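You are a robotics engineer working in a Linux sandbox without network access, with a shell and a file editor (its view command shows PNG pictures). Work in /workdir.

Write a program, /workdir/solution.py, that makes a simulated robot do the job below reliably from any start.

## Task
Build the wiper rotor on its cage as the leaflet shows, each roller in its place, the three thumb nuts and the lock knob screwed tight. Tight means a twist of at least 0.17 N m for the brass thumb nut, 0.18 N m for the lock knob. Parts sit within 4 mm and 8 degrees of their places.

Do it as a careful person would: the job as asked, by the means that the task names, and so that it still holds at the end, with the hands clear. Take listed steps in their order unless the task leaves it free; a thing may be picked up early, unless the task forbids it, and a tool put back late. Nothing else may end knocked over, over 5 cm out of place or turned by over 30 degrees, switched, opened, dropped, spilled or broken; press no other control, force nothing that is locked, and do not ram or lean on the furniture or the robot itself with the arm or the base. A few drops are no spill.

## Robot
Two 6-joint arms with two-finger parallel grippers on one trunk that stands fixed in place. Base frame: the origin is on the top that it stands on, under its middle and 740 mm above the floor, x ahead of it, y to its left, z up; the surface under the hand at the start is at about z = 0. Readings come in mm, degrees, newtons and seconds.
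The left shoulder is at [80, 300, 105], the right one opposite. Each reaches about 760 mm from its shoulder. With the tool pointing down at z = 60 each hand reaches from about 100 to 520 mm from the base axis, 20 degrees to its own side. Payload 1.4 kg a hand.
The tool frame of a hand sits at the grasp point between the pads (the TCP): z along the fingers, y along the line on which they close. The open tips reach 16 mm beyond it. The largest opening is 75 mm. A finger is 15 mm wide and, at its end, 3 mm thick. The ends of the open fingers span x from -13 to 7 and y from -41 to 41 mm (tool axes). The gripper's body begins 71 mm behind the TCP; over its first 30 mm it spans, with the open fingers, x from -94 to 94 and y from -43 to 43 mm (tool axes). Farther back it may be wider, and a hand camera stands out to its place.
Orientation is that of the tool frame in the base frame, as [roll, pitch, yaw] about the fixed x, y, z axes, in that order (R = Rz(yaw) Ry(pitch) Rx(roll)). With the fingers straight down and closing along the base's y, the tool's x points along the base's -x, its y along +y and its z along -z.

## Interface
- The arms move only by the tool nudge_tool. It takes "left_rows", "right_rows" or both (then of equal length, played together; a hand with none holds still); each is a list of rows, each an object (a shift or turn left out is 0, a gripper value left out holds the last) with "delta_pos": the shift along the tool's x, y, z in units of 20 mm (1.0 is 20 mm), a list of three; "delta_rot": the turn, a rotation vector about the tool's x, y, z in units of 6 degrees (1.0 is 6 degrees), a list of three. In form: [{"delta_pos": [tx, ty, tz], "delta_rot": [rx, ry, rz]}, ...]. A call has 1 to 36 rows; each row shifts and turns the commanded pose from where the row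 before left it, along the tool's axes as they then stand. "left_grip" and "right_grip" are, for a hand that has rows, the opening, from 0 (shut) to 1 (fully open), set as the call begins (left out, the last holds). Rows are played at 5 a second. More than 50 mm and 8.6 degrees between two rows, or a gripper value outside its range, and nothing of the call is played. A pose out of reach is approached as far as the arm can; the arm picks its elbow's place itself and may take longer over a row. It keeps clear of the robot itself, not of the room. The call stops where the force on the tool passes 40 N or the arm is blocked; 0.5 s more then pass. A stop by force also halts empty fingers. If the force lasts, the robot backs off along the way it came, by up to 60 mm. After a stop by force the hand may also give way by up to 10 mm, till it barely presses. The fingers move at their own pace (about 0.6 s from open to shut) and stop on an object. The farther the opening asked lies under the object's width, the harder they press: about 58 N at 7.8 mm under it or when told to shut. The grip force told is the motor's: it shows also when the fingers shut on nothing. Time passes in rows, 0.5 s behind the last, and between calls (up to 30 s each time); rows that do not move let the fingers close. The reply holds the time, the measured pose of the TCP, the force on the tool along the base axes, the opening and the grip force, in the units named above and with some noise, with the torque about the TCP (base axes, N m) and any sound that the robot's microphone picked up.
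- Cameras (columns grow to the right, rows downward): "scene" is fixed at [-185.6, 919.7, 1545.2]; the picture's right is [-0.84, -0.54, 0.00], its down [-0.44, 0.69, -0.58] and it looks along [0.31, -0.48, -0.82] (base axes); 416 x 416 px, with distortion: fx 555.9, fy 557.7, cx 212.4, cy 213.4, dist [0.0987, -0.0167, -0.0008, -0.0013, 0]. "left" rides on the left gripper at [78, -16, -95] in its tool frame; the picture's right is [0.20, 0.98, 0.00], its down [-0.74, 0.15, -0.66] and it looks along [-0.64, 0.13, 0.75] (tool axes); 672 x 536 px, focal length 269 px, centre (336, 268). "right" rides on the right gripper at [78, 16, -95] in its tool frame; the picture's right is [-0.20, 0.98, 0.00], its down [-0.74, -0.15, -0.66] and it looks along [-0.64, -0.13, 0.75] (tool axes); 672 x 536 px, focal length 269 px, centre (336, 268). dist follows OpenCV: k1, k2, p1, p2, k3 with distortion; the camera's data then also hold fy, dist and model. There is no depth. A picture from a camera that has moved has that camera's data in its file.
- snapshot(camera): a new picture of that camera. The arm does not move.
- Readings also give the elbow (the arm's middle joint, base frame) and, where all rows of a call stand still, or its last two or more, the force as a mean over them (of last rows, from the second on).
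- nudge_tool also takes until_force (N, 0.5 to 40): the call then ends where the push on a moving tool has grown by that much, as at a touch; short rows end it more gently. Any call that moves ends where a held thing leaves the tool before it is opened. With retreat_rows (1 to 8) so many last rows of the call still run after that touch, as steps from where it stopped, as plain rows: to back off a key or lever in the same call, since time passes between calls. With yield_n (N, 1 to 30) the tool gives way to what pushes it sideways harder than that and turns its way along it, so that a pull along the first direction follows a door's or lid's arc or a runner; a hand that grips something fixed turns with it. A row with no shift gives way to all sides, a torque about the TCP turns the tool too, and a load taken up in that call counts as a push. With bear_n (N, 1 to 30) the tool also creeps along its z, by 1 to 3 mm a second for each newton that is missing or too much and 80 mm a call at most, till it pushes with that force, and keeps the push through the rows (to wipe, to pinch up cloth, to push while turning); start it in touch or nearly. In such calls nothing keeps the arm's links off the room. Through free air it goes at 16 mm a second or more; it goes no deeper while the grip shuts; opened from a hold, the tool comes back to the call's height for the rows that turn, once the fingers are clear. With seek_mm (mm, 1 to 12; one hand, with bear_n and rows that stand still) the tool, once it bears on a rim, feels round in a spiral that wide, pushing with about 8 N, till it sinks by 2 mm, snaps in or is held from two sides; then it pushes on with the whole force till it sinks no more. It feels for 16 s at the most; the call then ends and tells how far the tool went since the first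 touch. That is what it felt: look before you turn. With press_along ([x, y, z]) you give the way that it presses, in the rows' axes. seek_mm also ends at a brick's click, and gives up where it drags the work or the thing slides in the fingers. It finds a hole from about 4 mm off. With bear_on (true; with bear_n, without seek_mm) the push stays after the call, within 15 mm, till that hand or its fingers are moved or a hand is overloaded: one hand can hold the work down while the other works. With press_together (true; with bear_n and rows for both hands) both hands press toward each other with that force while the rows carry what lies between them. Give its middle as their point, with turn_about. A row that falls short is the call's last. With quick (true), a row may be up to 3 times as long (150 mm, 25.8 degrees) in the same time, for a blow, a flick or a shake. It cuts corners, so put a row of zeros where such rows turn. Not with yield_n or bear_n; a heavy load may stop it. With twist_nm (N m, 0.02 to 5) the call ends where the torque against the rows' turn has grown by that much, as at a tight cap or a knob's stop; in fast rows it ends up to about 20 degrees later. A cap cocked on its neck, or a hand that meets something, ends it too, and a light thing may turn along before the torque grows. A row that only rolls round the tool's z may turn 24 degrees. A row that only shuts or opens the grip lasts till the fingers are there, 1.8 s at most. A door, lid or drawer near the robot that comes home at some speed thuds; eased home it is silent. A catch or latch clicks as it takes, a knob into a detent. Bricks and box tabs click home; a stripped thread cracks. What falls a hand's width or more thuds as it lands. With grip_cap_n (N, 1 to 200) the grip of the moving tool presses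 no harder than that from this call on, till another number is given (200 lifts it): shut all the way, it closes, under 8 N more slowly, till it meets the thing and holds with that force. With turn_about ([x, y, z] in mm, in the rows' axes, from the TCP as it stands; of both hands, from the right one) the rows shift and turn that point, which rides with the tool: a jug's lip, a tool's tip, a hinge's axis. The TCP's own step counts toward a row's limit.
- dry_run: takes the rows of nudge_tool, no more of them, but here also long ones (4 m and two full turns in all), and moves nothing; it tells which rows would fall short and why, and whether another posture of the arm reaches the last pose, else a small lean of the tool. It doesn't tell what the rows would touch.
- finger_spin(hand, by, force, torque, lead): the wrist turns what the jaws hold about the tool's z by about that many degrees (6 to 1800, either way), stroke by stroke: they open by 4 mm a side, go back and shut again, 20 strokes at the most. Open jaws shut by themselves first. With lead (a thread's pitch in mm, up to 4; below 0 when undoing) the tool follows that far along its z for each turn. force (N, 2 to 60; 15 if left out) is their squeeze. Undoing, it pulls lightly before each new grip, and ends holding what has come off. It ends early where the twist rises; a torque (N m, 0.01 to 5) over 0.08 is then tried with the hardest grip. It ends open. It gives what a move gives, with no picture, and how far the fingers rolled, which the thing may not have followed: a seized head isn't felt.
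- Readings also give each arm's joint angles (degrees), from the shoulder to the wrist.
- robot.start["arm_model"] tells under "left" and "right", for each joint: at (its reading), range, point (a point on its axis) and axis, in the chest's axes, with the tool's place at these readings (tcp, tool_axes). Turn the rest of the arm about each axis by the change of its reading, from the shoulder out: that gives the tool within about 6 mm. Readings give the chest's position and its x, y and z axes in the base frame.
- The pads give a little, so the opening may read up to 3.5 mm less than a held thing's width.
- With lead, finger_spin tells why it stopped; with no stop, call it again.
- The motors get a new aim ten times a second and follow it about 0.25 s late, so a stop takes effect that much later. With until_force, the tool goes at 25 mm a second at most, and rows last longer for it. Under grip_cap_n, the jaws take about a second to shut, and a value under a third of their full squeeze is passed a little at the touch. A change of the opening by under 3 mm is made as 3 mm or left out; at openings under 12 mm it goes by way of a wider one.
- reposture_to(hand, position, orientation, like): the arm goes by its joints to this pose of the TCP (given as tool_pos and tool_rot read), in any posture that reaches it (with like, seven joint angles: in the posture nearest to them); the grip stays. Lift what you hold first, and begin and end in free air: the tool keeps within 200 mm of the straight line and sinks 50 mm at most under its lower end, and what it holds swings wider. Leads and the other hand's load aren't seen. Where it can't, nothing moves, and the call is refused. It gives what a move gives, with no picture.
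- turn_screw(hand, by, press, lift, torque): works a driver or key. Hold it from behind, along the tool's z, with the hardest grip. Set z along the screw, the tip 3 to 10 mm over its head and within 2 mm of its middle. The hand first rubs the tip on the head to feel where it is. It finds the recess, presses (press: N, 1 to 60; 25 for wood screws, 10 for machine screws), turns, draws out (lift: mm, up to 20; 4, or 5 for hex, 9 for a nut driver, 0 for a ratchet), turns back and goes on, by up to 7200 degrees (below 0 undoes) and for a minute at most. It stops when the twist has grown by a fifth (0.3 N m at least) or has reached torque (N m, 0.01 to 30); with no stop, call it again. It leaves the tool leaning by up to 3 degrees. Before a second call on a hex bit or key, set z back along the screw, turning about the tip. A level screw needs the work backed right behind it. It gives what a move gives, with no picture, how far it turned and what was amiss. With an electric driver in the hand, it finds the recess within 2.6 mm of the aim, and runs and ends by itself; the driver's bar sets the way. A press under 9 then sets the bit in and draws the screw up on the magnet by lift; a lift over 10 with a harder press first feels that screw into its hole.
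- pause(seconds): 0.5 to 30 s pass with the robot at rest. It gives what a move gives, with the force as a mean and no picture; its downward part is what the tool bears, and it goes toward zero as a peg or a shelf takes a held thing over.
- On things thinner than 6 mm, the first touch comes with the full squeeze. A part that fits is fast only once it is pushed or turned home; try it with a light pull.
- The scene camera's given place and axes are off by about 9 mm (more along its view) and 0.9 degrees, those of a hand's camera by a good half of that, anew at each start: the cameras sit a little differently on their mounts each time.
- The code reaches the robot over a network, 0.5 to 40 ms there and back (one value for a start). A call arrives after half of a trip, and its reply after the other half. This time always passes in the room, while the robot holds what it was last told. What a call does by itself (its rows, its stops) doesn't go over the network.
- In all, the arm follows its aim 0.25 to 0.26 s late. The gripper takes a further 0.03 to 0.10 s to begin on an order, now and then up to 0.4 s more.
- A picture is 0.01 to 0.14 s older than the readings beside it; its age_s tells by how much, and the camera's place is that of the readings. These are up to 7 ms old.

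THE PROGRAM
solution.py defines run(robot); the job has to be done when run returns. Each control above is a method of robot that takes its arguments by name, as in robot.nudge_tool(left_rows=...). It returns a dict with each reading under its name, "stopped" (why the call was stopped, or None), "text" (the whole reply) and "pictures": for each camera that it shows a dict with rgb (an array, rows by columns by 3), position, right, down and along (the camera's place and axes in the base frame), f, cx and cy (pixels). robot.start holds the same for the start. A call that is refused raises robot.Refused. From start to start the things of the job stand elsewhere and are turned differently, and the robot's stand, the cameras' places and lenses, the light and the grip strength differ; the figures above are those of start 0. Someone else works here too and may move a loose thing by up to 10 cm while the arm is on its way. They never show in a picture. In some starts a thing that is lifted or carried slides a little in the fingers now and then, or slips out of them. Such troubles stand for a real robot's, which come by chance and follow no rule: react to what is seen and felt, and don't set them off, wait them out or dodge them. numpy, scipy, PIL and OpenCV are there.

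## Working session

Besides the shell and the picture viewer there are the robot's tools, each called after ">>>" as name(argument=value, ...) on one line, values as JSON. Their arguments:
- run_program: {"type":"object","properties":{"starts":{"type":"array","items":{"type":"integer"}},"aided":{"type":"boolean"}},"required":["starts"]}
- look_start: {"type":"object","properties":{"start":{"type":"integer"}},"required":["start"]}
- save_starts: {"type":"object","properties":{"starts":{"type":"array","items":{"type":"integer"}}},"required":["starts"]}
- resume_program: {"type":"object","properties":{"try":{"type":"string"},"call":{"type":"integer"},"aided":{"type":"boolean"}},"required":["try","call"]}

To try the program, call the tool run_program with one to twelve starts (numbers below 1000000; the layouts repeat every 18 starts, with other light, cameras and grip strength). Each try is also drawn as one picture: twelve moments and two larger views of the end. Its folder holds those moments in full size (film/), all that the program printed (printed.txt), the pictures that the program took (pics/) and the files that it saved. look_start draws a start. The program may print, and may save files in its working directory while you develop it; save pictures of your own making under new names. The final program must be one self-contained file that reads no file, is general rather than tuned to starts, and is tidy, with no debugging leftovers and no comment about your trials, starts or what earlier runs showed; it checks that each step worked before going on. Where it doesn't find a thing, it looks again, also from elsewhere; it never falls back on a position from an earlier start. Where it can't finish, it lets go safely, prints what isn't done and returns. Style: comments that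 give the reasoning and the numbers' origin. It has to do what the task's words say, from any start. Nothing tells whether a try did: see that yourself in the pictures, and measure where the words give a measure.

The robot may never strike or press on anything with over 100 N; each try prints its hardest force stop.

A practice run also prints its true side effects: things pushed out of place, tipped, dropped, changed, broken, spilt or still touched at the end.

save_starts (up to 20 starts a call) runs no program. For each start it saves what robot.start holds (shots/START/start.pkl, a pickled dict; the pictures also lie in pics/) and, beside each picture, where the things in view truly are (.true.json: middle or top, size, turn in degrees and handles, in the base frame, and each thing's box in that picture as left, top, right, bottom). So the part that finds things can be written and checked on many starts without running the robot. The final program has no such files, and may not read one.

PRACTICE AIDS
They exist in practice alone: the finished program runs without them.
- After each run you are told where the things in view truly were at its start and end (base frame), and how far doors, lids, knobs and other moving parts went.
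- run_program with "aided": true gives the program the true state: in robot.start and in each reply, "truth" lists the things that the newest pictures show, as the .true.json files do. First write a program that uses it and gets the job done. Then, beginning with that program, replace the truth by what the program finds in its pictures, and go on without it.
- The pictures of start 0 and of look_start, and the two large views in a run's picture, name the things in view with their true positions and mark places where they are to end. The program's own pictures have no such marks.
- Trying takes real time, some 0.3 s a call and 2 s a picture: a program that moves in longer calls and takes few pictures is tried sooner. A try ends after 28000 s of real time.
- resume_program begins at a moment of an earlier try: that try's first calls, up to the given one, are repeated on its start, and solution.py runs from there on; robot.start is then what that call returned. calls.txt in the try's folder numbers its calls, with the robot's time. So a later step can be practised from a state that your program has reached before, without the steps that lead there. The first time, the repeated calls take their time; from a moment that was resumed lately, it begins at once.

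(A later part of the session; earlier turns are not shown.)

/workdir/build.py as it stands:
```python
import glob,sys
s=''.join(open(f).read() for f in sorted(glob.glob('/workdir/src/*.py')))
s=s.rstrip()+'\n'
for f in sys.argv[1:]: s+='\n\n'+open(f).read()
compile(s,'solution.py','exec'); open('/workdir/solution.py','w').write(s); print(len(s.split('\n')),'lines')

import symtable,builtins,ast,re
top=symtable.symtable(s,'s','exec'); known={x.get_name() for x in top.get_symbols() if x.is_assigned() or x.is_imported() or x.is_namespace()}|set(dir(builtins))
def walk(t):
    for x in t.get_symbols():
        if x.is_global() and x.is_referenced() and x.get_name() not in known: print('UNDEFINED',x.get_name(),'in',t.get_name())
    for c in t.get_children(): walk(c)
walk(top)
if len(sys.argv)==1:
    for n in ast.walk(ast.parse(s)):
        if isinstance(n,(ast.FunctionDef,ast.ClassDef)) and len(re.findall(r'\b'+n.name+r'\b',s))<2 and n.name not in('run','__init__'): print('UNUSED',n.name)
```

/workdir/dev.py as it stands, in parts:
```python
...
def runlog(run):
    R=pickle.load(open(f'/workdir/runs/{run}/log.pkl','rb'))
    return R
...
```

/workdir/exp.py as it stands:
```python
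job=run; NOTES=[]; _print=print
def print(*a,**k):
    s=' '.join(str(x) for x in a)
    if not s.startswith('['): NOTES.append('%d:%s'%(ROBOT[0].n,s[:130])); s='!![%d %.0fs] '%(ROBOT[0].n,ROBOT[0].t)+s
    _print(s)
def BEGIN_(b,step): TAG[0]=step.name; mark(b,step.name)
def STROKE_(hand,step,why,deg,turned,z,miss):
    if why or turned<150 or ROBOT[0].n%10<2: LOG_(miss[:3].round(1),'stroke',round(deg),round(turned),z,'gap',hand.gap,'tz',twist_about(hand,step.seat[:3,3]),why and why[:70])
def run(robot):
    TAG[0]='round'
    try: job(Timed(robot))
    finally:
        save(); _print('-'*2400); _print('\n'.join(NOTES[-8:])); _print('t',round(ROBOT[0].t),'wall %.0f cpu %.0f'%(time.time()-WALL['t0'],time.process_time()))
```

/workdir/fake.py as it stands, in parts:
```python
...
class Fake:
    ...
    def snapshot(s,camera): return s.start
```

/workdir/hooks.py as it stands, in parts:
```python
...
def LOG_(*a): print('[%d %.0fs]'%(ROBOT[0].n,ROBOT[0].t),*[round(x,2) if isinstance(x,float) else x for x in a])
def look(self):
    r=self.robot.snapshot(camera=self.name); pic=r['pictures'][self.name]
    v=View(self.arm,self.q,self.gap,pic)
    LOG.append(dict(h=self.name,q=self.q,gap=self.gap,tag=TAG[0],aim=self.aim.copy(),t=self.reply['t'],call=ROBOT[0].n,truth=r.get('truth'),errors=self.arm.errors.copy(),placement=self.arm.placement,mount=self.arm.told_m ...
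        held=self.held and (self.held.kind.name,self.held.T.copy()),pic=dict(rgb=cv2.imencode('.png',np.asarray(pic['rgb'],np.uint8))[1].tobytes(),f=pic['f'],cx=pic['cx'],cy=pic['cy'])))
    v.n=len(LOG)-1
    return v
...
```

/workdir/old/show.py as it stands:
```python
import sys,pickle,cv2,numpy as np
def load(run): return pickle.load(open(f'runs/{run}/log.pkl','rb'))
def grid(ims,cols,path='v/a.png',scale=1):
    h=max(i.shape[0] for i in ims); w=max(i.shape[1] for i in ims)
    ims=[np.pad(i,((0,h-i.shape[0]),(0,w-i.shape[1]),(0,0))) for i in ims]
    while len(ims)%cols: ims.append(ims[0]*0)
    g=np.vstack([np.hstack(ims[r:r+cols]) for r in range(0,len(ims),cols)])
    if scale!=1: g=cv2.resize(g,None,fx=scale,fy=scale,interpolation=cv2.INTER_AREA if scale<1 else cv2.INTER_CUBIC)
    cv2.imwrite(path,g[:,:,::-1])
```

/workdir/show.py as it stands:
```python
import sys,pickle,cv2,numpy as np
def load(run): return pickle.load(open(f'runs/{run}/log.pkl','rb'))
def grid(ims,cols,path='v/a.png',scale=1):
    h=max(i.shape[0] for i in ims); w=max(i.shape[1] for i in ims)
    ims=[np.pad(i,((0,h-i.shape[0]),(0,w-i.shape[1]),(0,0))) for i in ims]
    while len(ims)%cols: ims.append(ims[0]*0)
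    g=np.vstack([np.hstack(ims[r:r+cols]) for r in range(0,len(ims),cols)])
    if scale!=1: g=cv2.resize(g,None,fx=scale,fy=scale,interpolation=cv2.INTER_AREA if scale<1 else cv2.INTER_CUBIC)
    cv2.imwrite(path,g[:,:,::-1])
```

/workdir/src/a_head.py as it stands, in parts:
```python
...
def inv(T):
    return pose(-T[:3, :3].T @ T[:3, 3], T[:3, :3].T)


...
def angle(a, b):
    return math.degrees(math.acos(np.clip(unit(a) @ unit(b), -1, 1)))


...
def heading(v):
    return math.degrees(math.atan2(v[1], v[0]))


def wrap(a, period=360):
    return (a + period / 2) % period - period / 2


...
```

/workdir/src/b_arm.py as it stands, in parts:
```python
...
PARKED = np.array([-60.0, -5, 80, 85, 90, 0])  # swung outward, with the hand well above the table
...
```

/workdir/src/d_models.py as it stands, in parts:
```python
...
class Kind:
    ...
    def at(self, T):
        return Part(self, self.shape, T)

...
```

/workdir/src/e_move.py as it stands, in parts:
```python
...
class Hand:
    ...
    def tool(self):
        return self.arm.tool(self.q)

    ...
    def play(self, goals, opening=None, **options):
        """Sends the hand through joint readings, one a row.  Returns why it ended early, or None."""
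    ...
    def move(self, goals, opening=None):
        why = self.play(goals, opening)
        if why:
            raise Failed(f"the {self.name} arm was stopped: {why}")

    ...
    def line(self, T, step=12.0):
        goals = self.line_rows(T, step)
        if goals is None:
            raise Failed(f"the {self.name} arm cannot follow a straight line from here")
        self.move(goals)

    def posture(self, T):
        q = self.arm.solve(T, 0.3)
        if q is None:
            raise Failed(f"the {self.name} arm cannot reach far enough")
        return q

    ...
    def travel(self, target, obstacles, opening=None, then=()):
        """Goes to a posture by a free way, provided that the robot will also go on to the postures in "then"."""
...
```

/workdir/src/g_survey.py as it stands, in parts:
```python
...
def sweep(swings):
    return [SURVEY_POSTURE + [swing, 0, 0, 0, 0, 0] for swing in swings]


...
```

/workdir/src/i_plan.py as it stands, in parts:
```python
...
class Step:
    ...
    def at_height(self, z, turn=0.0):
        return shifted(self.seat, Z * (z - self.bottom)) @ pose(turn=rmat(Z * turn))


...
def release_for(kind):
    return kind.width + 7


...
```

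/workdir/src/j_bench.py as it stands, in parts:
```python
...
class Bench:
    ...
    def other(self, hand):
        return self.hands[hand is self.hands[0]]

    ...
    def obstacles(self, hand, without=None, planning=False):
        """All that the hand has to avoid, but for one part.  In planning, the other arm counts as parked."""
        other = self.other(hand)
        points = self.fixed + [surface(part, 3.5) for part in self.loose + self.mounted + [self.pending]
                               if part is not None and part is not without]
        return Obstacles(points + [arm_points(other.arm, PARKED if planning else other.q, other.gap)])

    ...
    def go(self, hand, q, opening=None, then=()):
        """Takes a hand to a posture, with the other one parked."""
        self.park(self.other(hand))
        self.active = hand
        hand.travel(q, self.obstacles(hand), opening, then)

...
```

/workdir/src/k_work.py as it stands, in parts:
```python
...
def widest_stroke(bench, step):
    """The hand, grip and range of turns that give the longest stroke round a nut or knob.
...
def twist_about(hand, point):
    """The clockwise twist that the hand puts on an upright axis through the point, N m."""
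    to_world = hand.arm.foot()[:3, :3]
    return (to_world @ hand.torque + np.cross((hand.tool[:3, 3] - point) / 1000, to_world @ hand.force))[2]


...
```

```bash
cd /workdir && grep -v '^-----' runs/025_start37/printed.txt | sed -n '/\] stroke/,$p' | sed -e 's/raw \[[^]]*\]//' -e 's/^\[[0-9]* [0-9]*s\]//' -e 's/stopped in row/S/' -e 's/None$//' | cut -c1-135 | head -125
```

```text
 stroke right -24 112 42.0
 begin hand -0.3 nut None tz -0.04  F [1.5 2.1 1.5] gap 32.8 0.3 off [-0.4 -0.4  0.7] [ 0.1 -0.1] 
 run 135 hand -67.8 nut None tz 0.02  F [-0.2 -2.7  0.6] gap 20.6 54.0 off [0.7 0.1 2.4] [0.2 0.2] 
 run 271 hand -68.0 nut None tz 0.00  F [ 0.  -3.1  0.2] gap 20.4 54.7 off [ 2.4 -0.2  1.4] [ 0. -0.] 
 run 407 hand -68.2 nut None tz 0.03  F [-0.4 -2.4  0.7] gap 20.6 53.8 off [ 2.   0.1 -0.5] [0.3 0.2] 
 run 544 hand -68.3 nut None tz 0.07  F [-0.2 -3.6  0.5] gap 20.6 53.7 off [2.8 0.  0.1] [0.1 0. ] 
 run 679 hand -67.6 nut None tz 0.01  F [-0.4 -3.  -0.2] gap 20.4 53.8 off [ 1.3 -0.1  1.6] [ 0.5 -0. ] 
 run 815 hand -67.5 nut None tz 0.08  F [-0.6 -2.3  0.3] gap 20.8 53.8 off [ 2.5 -0.1  0.5] [ 0.2 -0.1] 
 run 951 hand -68.1 nut None tz 0.04  F [-0.4 -1.7 -0.1] gap 20.4 54.2 off [ 1.4 -0.   0. ] [0.2 0.3] 
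 run 1087 hand -67.9 nut None tz 0.01  F [ 0.8 -0.6 -0.4] gap 20.8 53.7 off [ 2.  -0.2  0.7] [0.1 0.2] 
 run 1222 hand -67.5 nut None tz -0.01  F [ 2.2  0.1 -0.7] gap 20.2 54.2 off [ 2.4 -0.1  1.5] [ 0.4 -0. ] 
 run 1359 hand -68.4 nut None tz 0.01  F [2.2 0.8 0.4] gap 20.8 54.0 off [ 1.9 -0.2  0.4] [0.3 0.2] 
 run 1495 hand -67.9 nut None tz 0.05  F [-0.9 -3.3 -0.1] gap 20.4 54.0 off [ 1.7  0.  -0.1] [0.3 0.2] 
 run 1631 hand -68.0 nut None tz 0.03  F [ 0.  -2.4 -0.1] gap 20.8 53.9 off [1.9 0.  0.8] [0.3 0.3] 
 run 1767 hand -68.1 nut None tz 0.03  F [ 0.7  0.2 -0.5] gap 20.4 54.4 off [ 1.1 -0.1  0.1] [0.1 0.3] 
 run 1903 hand -67.9 nut None tz 0.04  F [-0.4 -2.8 -0.2] gap 20.6 54.1 off [2.5 0.1 0.5] [0.4 0.2] 
 run 2029 hand -58.5 nut None tz 0.00  F [-0.3 -3.1 -0.6] gap 20.6 54.0 off [ 1.6  0.3 -0.8] [0.2 0.2] 
 free tw 0.08 pace 3 hand -6.8 nut None tz -0.04  F [0.8 0.2 0.9] gap 20.8 54.0 off [ 1.2  0.1 -1.6] [ 0.2 -0.1] 
 free tw 0.08 pace 8 hand -6.2 nut None tz 0.05  F [ 1.5  1.2 -0.5] gap 20.4 54.1 off [ 1.  -0.2 -1. ] [-0.3 -0.2] 
 free tw 0.12 pace 3 hand -6.2 nut None tz -0.04  F [0.1 0.1 0. ] gap 20.8 53.7 off [ 0.3 -0.4 -0.8] [-0.3 -0. ] 
 free tw 0.12 pace 8 hand -6.3 nut None tz 0.06  F [-1.  -3.1  0.2] gap 20.4 53.6 off [ 0.  -0.2 -0.9] [-0.3  0.1] 
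 free tw 0.16 pace 3 hand -6.1 nut None tz 0.07  F [-1.3 -1.6 -0.4] gap 20.8 53.6 off [ 0.7 -0.2  1. ] [-0.3 -0.1] 
 free tw 0.16 pace 8 hand -6.3 nut None tz 0.05  F [ 0.4 -0.2  2.2] gap 20.4 54.0 off [-0.5 -1.3 -0. ] [-0.3 -0. ] 
 shut hand 9.9 nut None tz -0.02  F [-1.  -0.6 -0.3] gap 20.8 53.9 off [ 0.1 -1.2  0.3] [-0.7 -0.1] 
   step hand 6.3 nut None tz -0.01  F [-1.1  0.3  0.1] gap 20.8 54.2 off [ 0.1 -1.   0.3] [-0.6  0.1] 
   step hand 1.2 nut None tz 0.14  F [1.5 1.9 2.5] gap 20.8 53.9 off [ 0.1 -0.2  0.7] [-0.5  0.1] 
   step hand -3.9 nut None tz 0.06  F [ 2.1  0.8 -0.5] gap 20.8 54.1 off [ 0.1 -0.5  0.4] [-0.4 -0. ] 
   step hand -8.7 nut None tz 0.07  F [ 0.4  0.1 -0.5] gap 20.8 54.2 off [ 0.3 -0.5  0.3] [-0.4  0. ] 
 shut hand 9.8 nut None tz -0.07  F [-0.8 -0.  -0.3] gap 20.4 53.8 off [-0.3 -1.4 -1.3] [-0.2  0.2] 
   step hand 6.2 nut None tz 0.06  F [-0.8 -0.6 -1.2] gap 20.4 53.6 off [-0.2 -0.4 -1.4] [-0.3  0.5] 
   step hand 1.7 nut None tz 0.14  F [ 0.1 -0.2  0.4] gap 20.4 53.7 off [-0.2 -0.5 -1.5] [-0.3  0.5] 
   step hand -3.4 nut None tz 0.20  F [1.8 0.5 1.9] gap 20.2 53.7 off [-0.1 -0.3 -1.1] [-0.4  0.5] 
   step hand -8.0 nut None tz 0.22  F [ 0.4 -0.1  0.6] gap 20.2 54.3 off [-0.3 -0.4 -1.5] [-0.4  0.5] 
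 shut hand 10.0 nut None tz -0.02  F [-0.7 -0.1 -0.2] gap 20.8 53.9 off [-0.1 -1.4 -0.4] [-0.2  0.3] 
   step hand 6.8 nut None tz 0.15  F [ 0.2 -0.6  0.3] gap 20.8 54.3 off [ 0.1 -0.3 -0.5] [-0.6  0.5] 
   step hand 1.9 nut None tz 0.35  F [2.7 1.1 2.5] gap 20.8 54.2 off [ 0.2 -0.2 -0.3] [-0.4  0.5] 
   step hand -3.8 nut None tz 0.13  F [-0.1 -0.4 -0.7] gap 20.6 52.5 off [ 0.4 -0.6 -0.5] [-0.3  0.4] 
   step hand -8.7 nut None tz 0.20  F [ 0.4 -0.4  0.1] gap 20.4 54.5 off [-0.2 -0.3 -0.9] [-0.5  0.4] 
 shut hand 9.8 nut None tz -0.02  F [-0.5 -0.6 -0. ] gap 20.8 53.8 off [ 0.3 -1.7  0.8] [-0.4  0.3] 
   step hand 7.1 nut None tz 0.19  F [0.7 0.8 0.1] gap 20.8 53.9 off [ 0.3 -0.6  1. ] [-0.7  0.1] 
   step hand 1.8 nut None tz 0.33  F [1.3 0.1 1.9] gap 20.8 54.1 off [ 0.8 -0.3  0.9] [-0.6 -0.1] 
   step hand -3.4 nut None tz 0.14  F [1.4 0.1 2.2] gap 20.6 54.2 off [ 0.4 -0.3  0.9] [-0.5 -0. ] 
   step hand -8.5 nut None tz 0.12  F [1.5 0.6 0. ] gap 20.4 54.1 off [ 0.7 -0.3  0.7] [-0.3 -0.4] 
 shut hand 9.7 nut None tz 0.04  F [0.  0.4 0.2] gap 20.6 53.6 off [ 0.3 -1.6  1.7] [-0.2 -0.3] 
   step hand 7.1 nut None tz 0.27  F [-0.3  0.1  1.7] gap 20.6 54.2 off [ 0.9 -0.4  1.4] [-0.5 -0.1] 
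   step hand 2.1 nut None tz 0.25  F [1.6 1.5 0.3] gap 20.8 53.9 off [ 1.  -0.3  1.4] [-0.6 -0. ] 
   step hand -3.1 nut None tz 0.20  F [0.6 0.8 0.1] gap 20.8 54.0 off [ 0.9 -0.4  1.3] [-0.8 -0.1] 
   step hand -8.6 nut None tz 0.05  F [-0.5 -0.1  0.9] gap 20.6 54.4 off [ 0.9 -0.4  1.1] [-0.5 -0.3] 
 shut hand 9.6 nut None tz 0.04  F [-0.1  0.4  0.6] gap 20.4 53.6 off [ 0.1 -1.8  0.1] [-0.7 -0.1] 
   step hand 7.6 nut None tz 0.26  F [1.7 0.6 0.1] gap 20.6 54.3 off [ 0.3 -0.5  0.2] [-0.7  0.1] 
   step hand 2.6 nut None tz 0.27  F [0.8 0.7 0.8] gap 20.6 53.6 off [ 0.1 -0.7  0. ] [-0.7  0.3] 
   step hand -2.7 nut None tz 0.23  F [-1.3 -1.   0.5] gap 20.8 54.1 off [ 0.  -0.3 -0.1] [-0.6  0.2] 
   step hand -8.2 nut None tz 0.21  F [-0.2 -0.7  0.4] gap 20.8 54.2 off [ 0.1 -0.9 -0.1] [-0.5  0.2] 
 shut hand 9.6 nut None tz 0.02  F [-0.1  0.2  0.1] gap 20.4 54.1 off [ 0.8 -1.4 -0.3] [-0.4 -0.1] 
   step hand 7.5 nut None tz 0.38  F [ 1.1 -0.1 -0.5] gap 20.4 53.8 off [ 1.2 -0.5 -0.5] [-0.4  0. ] 
   step hand 2.8 nut None tz 0.32  F [ 1.3 -0.2  0.5] gap 20.6 54.4 off [ 0.9 -0.5 -0.5] [-0.5  0.3] 
   step hand -2.7 nut None tz 0.45  F [ 0.4 -2.1  0.2] gap 20.8 53.9 off [ 0.6 -0.4 -0.6] [-0.7  0.1] 
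   step hand -8.0 nut None tz 0.19  F [ 0.  -0.1  0.2] gap 20.8 54.3 off [ 0.3 -0.5 -0.4] [-0.5  0.1] 
 shut hand 10.0 nut None tz -0.04  F [ 0.2  0.7 -0.1] gap 20.2 54.1 off [ 0.3 -1.6 -0. ] [ 0. -0.] 
   step hand 7.5 nut None tz 0.36  F [2.8 0.4 2.3] gap 20.4 53.8 off [ 0.5 -0.4  0.1] [-0.4  0. ] 
   step hand 2.8 nut None tz 0.37  F [-0.3 -2.1  0.7] gap 20.6 54.0 off [ 0.4 -0.4 -0.3] [-0.5  0.3] 
   step hand -2.4 nut None tz 0.50  F [ 2.8 -0.6 -0.2] gap 20.8 53.9 off [ 0.4 -0.3 -0.2] [-0.7  0.2] 
   step hand -7.7 nut None tz 0.21  F [0.6 1.4 0. ] gap 20.8 54.1 off [-0.4 -0.4 -0.2] [-0.4  0. ] 
 shut hand 10.1 nut None tz -0.03  F [-0.6 -0.   0. ] gap 20.2 53.8 off [-0.5 -1.1  0.2] [ 0. -0.] 
   step hand 7.2 nut None tz 0.28  F [-0.2 -1.7  1. ] gap 20.4 53.8 off [-0.1 -0.5 -0. ] [-0.6  0.2] 
   step hand 2.8 nut None tz 0.31  F [ 0.6 -0.7 -0.5] gap 20.6 53.8 off [-0.1 -0.6  0.1] [-0.9  0.4] 
   step hand -2.5 nut None tz 0.51  F [ 2.2 -0.1  1.3] gap 20.8 54.0 off [-0.2 -0.5  0.3] [-0.8  0.2] 
   step hand -7.7 nut None tz 0.19  F [-0.1 -1.4 -0.2] gap 20.8 53.9 off [-0.5 -0.6 -0. ] [-0.8  0. ] 
 shut hand 10.2 nut None tz -0.01  F [-0.4 -0.1 -0. ] gap 20.4 53.7 off [ 0.5 -1.3 -0.5] [-0.2 -0. ] 
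   step hand 7.2 nut None tz 0.46  F [2.7 1.3 1.5] gap 20.2 53.6 off [ 0.8 -0.2  0. ] [-0.4  0.2] 
   step hand 3.0 nut None tz 0.31  F [-0.4 -1.2 -0.5] gap 20.4 53.7 off [ 1.  -0.3 -0.5] [-0.7  0.2] 
   step hand -2.2 nut None tz 0.43  F [ 0.7 -2.3 -0.3] gap 20.8 53.7 off [ 0.8 -0.3 -0.2] [-0.7  0.3] 
   step hand -7.9 nut None tz 0.27  F [ 0.6 -1.6  0.5] gap 20.8 54.7 off [-0.3 -0.3 -0.5] [-0.7  0.1] 
 shut hand 10.0 nut None tz -0.07  F [-0.1  0.3  0.1] gap 20.4 54.3 off [ 0.1 -1.7 -0.8] [-0.5  0.1] 
   step hand 6.9 nut None tz 0.24  F [ 1.5 -0.2  0.9] gap 20.2 54.1 off [ 0.8 -0.4 -0.5] [-0.3  0.1] 
   step hand 2.5 nut None tz 0.35  F [1.4 0.1 0.1] gap 20.4 54.1 off [ 0.5 -0.2 -0.8] [-0.6  0.3] 
   step hand -2.4 nut None tz 0.28  F [1.2 0.6 0. ] gap 20.6 54.0 off [ 0.3 -0.4 -0.5] [-0.5  0.2] 
   step hand -7.6 nut None tz 0.25  F [ 1.1  0.1 -0.5] gap 20.8 54.2 off [-0.1 -0.5 -0.7] [-0.5  0. ] 
 shut hand 10.0 nut None tz -0.13  F [-1.2 -0.3 -0.2] gap 20.4 53.6 off [-0.1 -1.5  0.4] [-0.1  0.2] 
   step hand 6.6 nut None tz 0.10  F [2.4 1.9 1.8] gap 20.2 54.3 off [ 0.5 -1.2  0.7] [-0.3  0.1] 
   step hand 2.5 nut None tz 0.31  F [-0.1 -0.7  0.8] gap 20.4 54.0 off [ 1.  -0.4  0.2] [-0.6  0.1] 
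   step hand -2.3 nut None tz 0.42  F [3.  0.5 1.2] gap 20.6 54.4 off [ 0.5 -0.5  0.7] [-0.6  0.1] 
   step hand -7.9 nut None tz 0.50  F [ 0.1 -3.1 -0.1] gap 20.8 54.1 off [-0.3 -0.3  0.2] [-0.5  0.3] 
 shut hand 9.9 nut None tz -0.06  F [-0.8  0.1 -0. ] gap 20.4 54.1 off [ 0.3 -1.5  0.1] [-0.2 -0. ] 
   step hand 6.8 nut None tz 0.27  F [ 1.7 -0.8  1.1] gap 20.4 53.8 off [ 0.7 -0.4  0.4] [-0.2 -0. ] 
   step hand 2.4 nut None tz 0.52  F [1.9 0.2 1.2] gap 20.4 54.4 off [ 0.8 -0.1  0.4] [-0.5  0.1] 
   step hand -2.2 nut None tz 0.29  F [-0.4 -1.   0.4] gap 20.6 53.7 off [ 0.4 -0.6  0.1] [-0.7  0.3] 
   step hand -7.7 nut None tz 0.29  F [ 0.5 -0.3  1.9] gap 20.8 54.0 off [ 0.1 -0.4  0.3] [-0.7  0.2] 
 shut hand 9.8 nut None tz -0.11  F [-0.2 -0.3  0.2] gap 20.4 53.4 off [-0.  -1.4 -0. ] [-0.2  0.2] 
   step hand 6.4 nut None tz 0.20  F [ 1.2 -0.1  1. ] gap 20.4 54.8 off [ 0.6 -0.4  0.2] [-0.4  0.1] 
   step hand 2.2 nut None tz 0.31  F [-0.5 -0.6 -0.6] gap 20.4 54.0 off [ 0.9 -0.5  0. ] [-0.6  0.1] 
   step hand -2.2 nut None tz 0.30  F [-0.9 -1.   0.2] gap 20.6 54.2 off [ 0.7 -0.4  0.1] [-0.6  0.1] 
   step hand -7.6 nut None tz 0.30  F [-0.3 -0.9  0.6] gap 20.8 54.2 off [ 0.3 -0.7  0.2] [-0.6  0.1] 
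 creep pace 8 hand 9.7 nut None tz -0.03  F [-0.8 -0.  -0.2] gap 20.6 53.8 off [-0.2 -1.7 -1.4] [-0.1  0.4] 
    dwell hand -2.4 nut None tz 0.39  F [ 1.7 -1.8  0.6] gap 20.6 53.8 off [ 0.9 -0.4 -1.5] [-0.8  0.4] 
    dwell hand -2.4 nut None tz 0.34  F [ 1.3 -0.4 -0.2] gap 20.6 54.0 off [ 0.9 -0.3 -1.4] [-0.7  0.3] 
    dwell hand -2.5 nut None tz 0.26  F [ 1.1 -0.4  0. ] gap 20.6 54.3 off [ 0.9 -0.4 -1.4] [-0.8  0.3] 
 creep pace 3 hand 9.8 nut None tz -0.08  F [-1.1 -0.6 -0.2] gap 20.6 53.7 off [ 0.8 -1.4  0.3] [-0.1  0.1] 
    dwell hand -2.6 nut None tz 0.33  F [-0.3 -0.7 -0.2] gap 20.6 54.1 off [ 1.1 -0.3  0.3] [-0.7  0.1] 
    dwell hand -2.7 nut None tz 0.34  F [ 0.6 -1.   0.4] gap 20.6 53.8 off [ 1.1 -0.3  0.3] [-0.6  0.1] 
    dwell hand -2.8 nut None tz 0.32  F [ 0.7 -0.8  0.1] gap 20.6 54.2 off [ 1.1 -0.3  0.3] [-0.6  0.1] 
 seated tw 0.10 pace 3 hand -9.8 nut None tz 0.29  F [-0.3 -0.8  0.1] gap 20.8 54.2 off [ 0.3 -0.5  0.5] [-0.6  0.1] 
 seated tw 0.15 pace 3 hand -9.7 nut None tz 0.37  F [1.2 0.  0.2] gap 20.8 53.7 off [ 0.3 -0.3  0.1] [-0.7  0.3] 
 seated tw 0.20 pace 3 hand 9.5 nut None tz -0.16  F [1.  1.2 0.6] gap 20.6 53.6 off [-0.1 -1.4  0.9] [-0.1 -0. ] S 5 (right hand): the
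 seated tw 0.25 pace 3 hand 0.3 nut None tz -0.01  F [-1.2 -0.5  0.1] gap 20.4 54.5 off [ 1.7 -0.5  0.1] [-0.7 -0.2] S 9 (right hand): 
 seated tw 0.30 pace 3 hand -10.0 nut None tz 0.35  F [ 0.7 -2.  -0.4] gap 20.8 54.3 off [ 0.5 -0.3  0.7] [-0.7 -0. ] 
 seated tw 0.40 pace 3 hand -9.6 nut None tz 0.32  F [ 0.7 -0.7  0.6] gap 20.8 53.9 off [ 0.3 -0.5 -0.6] [-0.8 -0. ] 
 seated tw 0.10 pace 8 hand -9.3 nut None tz 0.32  F [ 0.1 -0.8 -0.5] gap 20.8 54.2 off [ 0.2 -0.6 -0.5] [-0.6 -0.1] 
 seated tw 0.15 pace 8 hand 0.2 nut None tz -0.07  F [-0.9 -0.2 -1.6] gap 20.2 53.7 off [ 1.8 -0.6  0.9] [-0.4  0. ] S 5 (right hand): 
 seated tw 0.20 pace 8 hand 2.1 nut None tz -0.11  F [-1.3  0.  -0.2] gap 20.2 53.8 off [ 1.4 -1.2 -0.2] [-0.2  0.2] S 5 (right hand): 
 seated tw 0.25 pace 8 hand 9.5 nut None tz -0.10  F [-0.6  0.5 -0.4] gap 20.6 53.7 off [ 1.6 -1.2  0.6] [-0.2 -0. ] S 4 (right hand): 
 seated tw 0.30 pace 8 hand 1.1 nut None tz -0.07  F [ 0.4  0.  -1. ] gap 20.2 54.2 off [ 1.6 -0.7  0.1] [-0.6 -0.5] S 5 (right hand): 
 seated tw 0.40 pace 8 hand 0.0 nut None tz -0.04  F [ 0.5  0.4 -0.3] gap 20.2 54.2 off [ 1.5 -0.8  0.4] [-0.4  0. ] S 5 (right hand): 
 pitch 55 tw None hand -7.8 nut None tz 0.25  F [ 2.3  0.8 -0.1] gap 20.6 53.5 off [ 0.8 -0.2  1. ] [-0.7 -0.3] 
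 pitch 55 tw 0.2 hand -7.9 nut None tz 0.38  F [3.3 1.1 0.4] gap 20.6 54.3 off [ 0.6 -0.4  0.2] [-0.7 -0.1] 
 pitch 55 tw 0.3 hand -8.0 nut None tz 0.31  F [1.9 0.5 0. ] gap 20.6 54.0 off [ 1.4 -0.5  0.7] [-0.7 -0. ] 
 pitch 55 tw 0.4 hand -7.8 nut None tz 0.25  F [-0.6 -3.3 -1.3] gap 20.6 54.3 off [ 1.6 -0.6  0.1] [-1.  -0.1] 
 pitch 42 tw None hand -7.4 nut None tz 0.31  F [-0.1 -0.9  0.3] gap 20.6 54.3 off [ 0.6 -0.3 -0.9] [-0.5  0.3] 
 pitch 42 tw 0.2 hand -7.2 nut None tz 0.42  F [ 1.7  0.3 -0.6] gap 20.6 53.6 off [-0.4 -0.5 -2.5] [-0.7  0.5] 
 pitch 42 tw 0.3 hand -4.3 nut None tz 0.05  F [-0.5 -1.7  0.6] gap 20.4 54.2 off [-0.1 -0.5  0.1] [-0.6  0.2] S 8 (right hand): the to
 pitch 42 tw 0.4 hand -7.3 nut None tz 0.33  F [-0.1 -0.4  0.6] gap 20.6 54.4 off [ 0.8 -0.3 -0.4] [-0.7  0. ] 
 pitch 30 tw None hand -8.2 nut None tz 0.17  F [0.6 0.7 0.6] gap 20.6 53.5 off [ 2.6 -0.7  0.2] [-0.1 -0.2] 
 pitch 30 tw 0.2 hand -8.2 nut None tz 0.20  F [3.6 2.1 1.8] gap 20.6 54.0 off [ 3.1 -1.4  0.8] [-0.3 -0.5] 
 pitch 30 tw 0.3 hand -8.5 nut None tz 0.21  F [1.5 0.7 1.6] gap 20.8 53.8 off [ 1.7 -0.5  0.9] [-0.5 -0.2] 
 pitch 30 tw 0.4 hand -7.9 nut None tz 0.20  F [-0.3 -0.6  1.8] gap 20.8 54.0 off [ 2.  -1.6 -0.1] [-0.2 -0.2] 
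```

```bash
cd /workdir && export OMP_NUM_THREADS=1 && for s in 50 47; do echo == $s; grep -v '^-----' runs/025_start$s/printed.txt | sed -n '/\] stroke/,$p' | python3 -c "
import sys,re
o=''
for l in sys.stdin:
    m=re.match(r'\[\d+ \d+s\] +(.*?) hand (\S+) nut (.*?) tz (\S+) .*gap (\S+) (\S+) off \[(.*?)\].*\] (.*)',l)
    if not m: print(l.strip()); continue
    if m[1].startswith('run'): last=m[1]+' '+m[6]+' '+m[3]; continue
    o+=('' if m[1] in('step','dwell') else '\n'+m[1])+' %s(%s)%s%s'%(m[2],m[4],'' if m[3]=='None' else m[3],' STOP' if 'stop' in m[8] else '')
print(last,o)
"; done; python3 - <<'E'
exec(open('dev.py').read())
R=runlog('025_start37')
for l in R['log'][-4:]: print(l['call'],[t['name'] for t in l['truth']])
print(R['log'][-1]['truth'][-1])
E
```

```text
== 50
[101 277s] stroke right -28 108 42.0

t 725 wall 1002 cpu 73
run 2029 51.0 None 
begin -0.1(0.00)
free tw 0.08 pace 3 -6.2(-0.01)
free tw 0.08 pace 8 -6.5(0.06)
free tw 0.12 pace 3 -6.2(0.02)
free tw 0.12 pace 8 -6.2(0.02)
free tw 0.16 pace 3 -5.8(-0.00)
free tw 0.16 pace 8 -6.3(0.05)
shut 10.0(0.02) 5.9(0.08) 1.1(0.03) -4.1(0.06) -8.9(0.07)
shut 9.9(-0.03) 6.3(0.08) 0.9(0.09) -3.5(0.14) -8.6(0.30)
shut 9.9(-0.01) 6.2(0.19) 1.8(0.13) -2.9(0.25) -8.1(0.22)
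shut 9.8(-0.03) 6.6(0.11) 0.7(0.13) -4.0(0.07) -7.7(0.23)
shut 9.7(-0.03) 6.3(0.06) 1.0(0.02) -3.6(0.10) -8.0(0.23)
shut 9.8(-0.03) 6.2(0.21) 1.1(0.04) -4.1(0.14) -8.4(0.18)
shut 9.8(-0.04) 6.5(0.17) 0.7(0.14) -3.7(0.13) -8.2(0.31)
shut 9.6(-0.05) 6.3(0.26) 0.9(0.09) -3.8(0.08) -8.3(0.26)
shut 9.9(-0.01) 6.8(0.15) 1.6(0.18) -3.7(0.04) -8.1(0.19)
shut 10.0(-0.02) 6.5(0.17) 1.4(0.07) -4.1(0.10) -8.5(0.14)
shut 9.8(-0.04) 6.5(0.15) 1.4(0.16) -3.9(0.12) -8.3(0.18)
shut 9.9(-0.03) 6.8(0.22) 1.5(0.10) -4.0(0.14) -8.2(0.37)
shut 9.9(-0.01) 6.5(0.32) 1.6(0.22) -3.7(0.02) -8.2(0.35)
shut 10.3(0.04) 7.0(0.17) 1.4(0.10) -3.9(0.12) -8.0(0.17)
creep pace 8 10.0(-0.01) -4.2(0.15) -4.1(-0.00) -4.1(-0.03)
creep pace 3 10.0(-0.00) -3.9(0.10) -4.0(-0.01) -3.9(0.00)
seated tw 0.10 pace 3 11.2(-0.01) STOP
seated tw 0.15 pace 3 11.4(-0.04) STOP
seated tw 0.20 pace 3 -10.2(0.16)
seated tw 0.25 pace 3 -10.1(0.21)
seated tw 0.30 pace 3 10.5(-0.01) STOP
seated tw 0.40 pace 3 -10.1(0.15)
seated tw 0.10 pace 8 11.9(-0.03) STOP
seated tw 0.15 pace 8 10.7(-0.07) STOP
seated tw 0.20 pace 8 12.2(0.04) STOP
seated tw 0.25 pace 8 -10.9(0.30)
seated tw 0.30 pace 8 -10.9(0.19)
seated tw 0.40 pace 8 -10.4(0.17)
pitch 55 tw None -8.9(0.14)
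pitch 55 tw 0.2 -8.5(0.16)
pitch 55 tw 0.3 -8.5(0.17)
pitch 55 tw 0.4 -8.7(0.26)
pitch 42 tw None -8.7(0.16)
pitch 42 tw 0.2 -8.8(0.12)
pitch 42 tw 0.3 -8.9(0.18)
pitch 42 tw 0.4 -8.7(0.04)
pitch 30 tw None -7.4(0.28)
pitch 30 tw 0.2 -7.2(0.51)
pitch 30 tw 0.3 -7.5(0.30)
pitch 30 tw 0.4 -5.7(-0.04) STOP
== 47
[100 262s] stroke right -52 88 55.0

t 725 wall 998 cpu 70
run 2029 55.6 None 
begin 0.1(-0.00)
free tw 0.08 pace 3 -6.5(-0.01)
free tw 0.08 pace 8 -6.5(0.08)
free tw 0.12 pace 3 -6.4(-0.00)
free tw 0.12 pace 8 -6.6(0.03)
free tw 0.16 pace 3 -6.5(0.06)
free tw 0.16 pace 8 -6.7(0.10)
shut 9.8(-0.08) 5.8(0.11) 0.6(0.04) -4.5(0.07) -9.3(0.08)
shut 9.8(-0.00) 5.5(0.09) 0.8(0.11) -4.4(0.14) -9.3(0.17)
shut 9.9(-0.05) 5.8(0.10) 0.8(0.16) -4.0(0.24) -8.7(0.17)
shut 9.8(-0.03) 6.5(0.10) 0.9(0.05) -4.2(0.27) -8.5(0.28)
shut 9.7(-0.01) 6.4(0.16) 0.8(0.10) -3.8(0.17) -8.5(0.44)
shut 9.6(-0.01) 6.2(0.15) 0.8(0.08) -4.0(0.07) -8.7(0.17)
shut 9.9(-0.04) 6.2(0.12) 1.2(0.09) -4.2(0.09) -8.8(0.44)
shut 9.7(-0.07) 6.0(0.14) 1.2(0.10) -4.5(0.20) -8.8(0.48)
shut 9.7(-0.02) 6.6(0.10) 0.9(0.10) -4.3(0.00) -8.8(0.25)
shut 9.8(-0.02) 6.4(0.19) 0.9(0.07) -4.4(0.12) -8.9(0.33)
shut 9.9(-0.01) 6.4(0.14) 1.1(0.08) -4.4(0.19) -9.2(0.44)
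shut 9.8(0.04) 6.3(0.14) 0.8(0.14) -4.2(0.08) -9.1(0.18)
shut 9.7(-0.03) 6.6(0.14) 1.1(0.11) -4.4(0.05) -9.0(0.29)
shut 9.8(-0.01) 6.1(0.14) 1.2(0.15) -4.2(0.12) -9.2(0.16)
creep pace 8 9.5(-0.01) -4.3(0.14) -4.3(0.00) -4.3(-0.01)
creep pace 3 9.9(0.01) -4.1(0.04) -4.1(0.05) -4.0(-0.02)
seated tw 0.10 pace 3 -10.7(0.18)
seated tw 0.15 pace 3 11.1(-0.04) STOP
seated tw 0.20 pace 3 12.1(-0.04) STOP
seated tw 0.25 pace 3 11.1(-0.03) STOP
seated tw 0.30 pace 3 11.5(0.01) STOP
seated tw 0.40 pace 3 -10.9(0.25)
seated tw 0.10 pace 8 10.7(-0.07) STOP
seated tw 0.15 pace 8 10.9(-0.08) STOP
seated tw 0.20 pace 8 10.0(-0.09) STOP
seated tw 0.25 pace 8 10.8(-0.09) STOP
seated tw 0.30 pace 8 -11.0(0.16)
seated tw 0.40 pace 8 -11.2(0.21)
pitch 55 tw None -9.1(0.13)
pitch 55 tw 0.2 -8.9(0.16)
pitch 55 tw 0.3 -9.0(0.08)
pitch 55 tw 0.4 -8.9(0.10)
pitch 42 tw None -9.1(0.13)
pitch 42 tw 0.2 9.9(0.01) STOP
pitch 42 tw 0.3 -9.3(0.13)
pitch 42 tw 0.4 -8.8(0.15)
pitch 30 tw None -8.6(0.19)
pitch 30 tw 0.2 -8.2(0.14)
pitch 30 tw 0.3 -8.6(0.10)
pitch 30 tw 0.4 -8.2(0.17)
pitch 20 tw None -7.8(0.30)
pitch 20 tw 0.2 -7.5(0.28)
pitch 20 tw 0.3 -7.7(0.32)
pitch 20 tw 0.4 -7.4(0.23)
94 ['long roller', 'short roller', 'medium roller', 'short roller', 'long roller', 'medium roller', 'guide ring', 'medium roller', 'long roller', 'short roller', 'medium roller', 'short roller', 'long roller', 'drive spider', 'spreader disc', 'hex coupling']
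98 ['long roller', 'short roller', 'medium roller', 'short roller', 'long roller', 'medium roller', 'guide ring', 'medium roller', 'long roller', 'short roller', 'medium roller', 'short roller', 'long roller', 'drive spider', 'spreader disc', 'hex coupling']
101 ['long roller', 'short roller', 'medium roller', 'short roller', 'long roller', 'medium roller', 'guide ring', 'medium roller', 'long roller', 'short roller', 'medium roller', 'short roller', 'long roller', 'drive spider', 'spreader disc', 'hex coupling']
133 ['long roller', 'short roller', 'medium roller', 'short roller', 'long roller', 'medium roller', 'guide ring', 'medium roller', 'long roller', 'short roller', 'medium roller', 'short roller', 'long roller', 'drive spider', 'spreader disc', 'hex coupling']
{'name': 'hex coupling', 'centre': [221.0, -35.0, 10.0], 'size': [24.0, 28.0, 20.0], 'yaw': 54.0, 'tilt': 0, 'foot_top_z': [0.0, 20.0]}
```

```bash
cd /workdir && export OMP_NUM_THREADS=1 && python3 - <<'E'
exec(open('dev.py').read())
for run in ('025_start37','024_start50','022_start31'):
    R=runlog(run)
    print(run,' '.join('%d%s:%d/%d'%(l['call'],l['h'][0],len(l['truth'] or []),sum('nut' in t['name'] for t in l['truth'] or [])) for l in R['log']))
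E
ls runs/025_start37/pics | head; ls runs/025_start37/film | head -30
```

```text
025_start37 6l:16/0 8l:16/0 10l:16/0 12l:16/0 14l:16/0 16l:16/0 18l:16/0 20l:16/0 22l:16/0 24l:16/0 26l:16/0 28l:16/0 30l:16/0 32l:16/0 34l:16/0 37r:16/0 39r:16/0 41r:16/0 43r:16/0 45r:16/0 47r:16/0 49r:16/0 51r:16/0 53r:16/0 55r:16/0 57r:16/0 59r:16/0 61r:16/0 63r:16/0 65r:16/0 68r:16/0 74r:16/0 81r:16/0 83r:16/0 89r:16/0 94r:16/0 98r:16/0 101r:16/0 133r:16/0
024_start50 6l:16/0 8l:16/0 10l:16/0 12l:16/0 14l:16/0 16l:16/0 18l:16/0 20l:16/0 22l:16/0 24l:16/0 26l:16/0 28l:16/0 30l:16/0 32l:16/0 34l:16/0 37r:16/0 39r:16/0 41r:16/0 43r:16/0 45r:16/0 47r:16/0 49r:16/0 51r:16/0 53r:16/0 55r:16/0 57r:16/0 59r:16/0 61r:16/0 63r:16/0 65r:16/0 68r:16/0 75r:16/0 83r:16/0 85r:16/0 91r:16/0 99r:16/0 101r:16/0 108r:16/0 116r:16/0 119l:16/0 121l:16/0 123l:16/0 125l:16/0 131l:16/0 140l:16/0 143r:16/0 149r:16/0 158r:16/0 160r:16/0 166r:16/0 174r:16/0 176r:16/0 182r:16/0 190r:16/0 193l:16/0 199l:16/0 207l:16/0 209l:16/0 215l:16/0 225l:16/0 227l:16/0 234l:16/0 242l:16/0 244l:16/0 250l:16/0 258l:16/0 262l:16/0 270l:16/0 278l:16/0 280l:16/0 286l:16/0 294l:16/0 296l:16/0 302l:16/0 309l:16/0 311l:16/0 318l:16/0 321l:16/0 325l:16/0 467l:16/0 473l:16/0 480l:16/0 483l:16/0 487l:16/0 527l:16/0 535l:16/0 545l:16/0 553l:16/0
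022_start31 6l:16/1 8l:16/0 10l:16/0 12l:16/0 14l:16/0 16l:16/1 18l:16/1 20l:16/0 22l:16/1 24l:16/1 26l:16/0 28l:16/1 30l:16/1 32l:16/1 34l:16/1 37r:16/1 39r:16/1 41r:16/1 43r:16/1 45r:16/1 47r:16/0 49r:16/0 51r:16/1 53r:16/0 55r:16/1 57r:16/1 59r:16/1 61r:16/0 63r:16/1 65r:16/0 68r:16/1 74r:16/1 81r:16/1 83r:16/1 89r:16/1 93r:16/1 97r:16/0 168r:16/0 185r:16/0 187r:16/1 193r:16/0 196r:16/0 200r:16/0 257l:16/0 261r:16/1 272r:16/1 274r:16/1 276r:16/1 282r:16/0 287r:16/0 291r:16/1 339r:16/1 347r:16/0 355l:16/0 358l:16/0 360l:16/0 362l:16/0 364l:16/0 366l:16/0 368l:16/0 370l:16/0 378r:16/1 388r:16/1 390r:16/1 392r:16/1 398r:16/1 407r:16/1 409r:16/1 415r:16/1 426r:16/1 428r:16/1 434r:16/0 437r:16/1 441r:16/1 493r:16/0
000_left.json
000_left.png
000_right.json
000_right.png
000_scene.json
000_scene.png
009_left.json
009_left.png
011_left.json
011_left.png
00_0s.png
01_27s.png
02_62s.png
03_94s.png
04_122s.png
05_160s.png
06_245s.png
07_312s.png
08_393s.png
09_486s.png
10_602s.png
11_712s.png
```

```bash
cd /workdir && cat > exp2.py <<'E'
all_steps=leaflet_steps
def leaflet_steps(): s=all_steps(); return [s[13],s[16]]
def nut_yaw():
    t=[t for t in ROBOT[0].truth or [] if 'nut' in t['name'] and t['centre'][2]>100]
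    return t[0]['yaw'] if t else None
def tighten(bench, step, part):
    hand, grip, low, high = widest_stroke(bench, step); other=bench.other(hand); R=ROBOT[0]
    middle, z, opening = (low + high) / 2, part.at[2], release_for(step.kind)
    LOG_("stroke", hand.name, low, high, angle(grip[:3, 2], -Z))
    def arc(start, end, pace=8.0):
        turns = np.linspace(start, end, int(abs(end - start) / pace) + 2)
        return [hand.posture(step.at_height(z, turn) @ grip) for turn in np.r_[start, turns]]
    def turn_now(): return heading((inv(step.seat) @ hand.tool @ inv(grip))[:3, 0])
    live=[True]
    def say(tag,why=None):
        off=(inv(step.at_height(z,turn_now()))@hand.tool@inv(grip))
        if not live[0]: R.snapshot(camera='scene')
        LOG_(tag,'hand %.1f'%(turn_now()-middle),'nut',nut_yaw(),'tz %.2f'%twist_about(hand,part.at),'gap',hand.gap,'off',off[:3,3].round(1),why and why[:42])
    for h in (other,hand):
        bench.go(h,sweep([-125])[0]); h.look()
    bench.go(hand, hand.posture(step.at_height(max(z, step.rest - 2) + 16, middle) @ grip), opening + 4)
    hand.line(step.at_height(z, middle) @ grip, 5); hand.lag = np.zeros(6); turned=0
    best=(-1,None)
    for q in [PARKED]+[np.array([a,b,c,d,90,0.]) for b,c,d in ((-5,80,85),(25,60,60)) for a in (-40,-25,-10,5)]:
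        try: other.travel(q,bench.obstacles(other))
        except Failed: continue
        R.snapshot(camera='scene'); n=sum('nut' in t['name'] or 'knob' in t['name'] for t in R.truth)+10*(nut_yaw() is not None); LOG_('hide',q,n); best=max(best,(n,tuple(q)))
        if n>=13: break
    other.travel(np.array(best[1]),bench.obstacles(other)); R.snapshot(camera='scene')
    def back(to):
        hand.move(arc(turn_now(), to), opening); hand.aim = (hand.aim + hand.q) / 2
    say('begin'); y0=nut_yaw()
    while turned<2060:
        w=min(high-low,2070-turned)
        back(high); why=hand.play(arc(high,high-w),0,twist_nm=.25); turned+=max(high-turn_now(),5); z=max(step.bottom,part.at[2]-turned/360-1)
        if turned<200 and nut_yaw()==y0: live[0]=False
        say('run %d'%turned,why)
    LOG_('live',live)
    if nut_yaw() is None: return
    for i,(tw,pace) in enumerate(((.08,2),(.12,2),(.16,2),(.2,2),(.25,2),(.3,2),(.25,8))):
        back(middle+50); hand.grip(0); say('shut'); say('approach tw %.2f pace %d'%(tw,pace),hand.play(arc(middle+50,middle-(50 if i==0 else 20),max(pace,3 if i==0 else 0)),twist_nm=tw))
        back(middle-20); hand.grip(0); hand.play(arc(middle-20,middle+20,5)); say('undone')
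    still=0
    for k in range(10):
        back(middle+10); hand.grip(0); say('shut'); y0=nut_yaw()
        for a in (10,5,0,-5):
            say('  step',hand.play(arc(middle+a,middle+a-5,2.6)[2:]))
        still+=abs(wrap(y0-nut_yaw()))<2
        if still==2: break
    for pace,tw in ((3,.25),(3,.25),(8,.25),(8,.25),(8,None),(8,None),(8,None),(3,None),(3,None)):
        back(middle+12); hand.grip(0); say('seated tw %s pace %d'%(tw,pace),hand.play(arc(middle+12,middle-12,pace),**(dict(twist_nm=tw) if tw else {})))
    for k in range(4):
        back(middle-10); hand.grip(0); say('shut')
        for a in (-10,-5,0,5):
            say('  undo',hand.play(arc(middle+a,middle+a+5,2.6)[2:]))
    back(middle); hand.line(step.at_height(step.rest + 14, middle) @ grip, 6)
E
python3 build.py hooks.py exp.py exp2.py
```

```text
2374 lines
UNDEFINED STATE in restore
```

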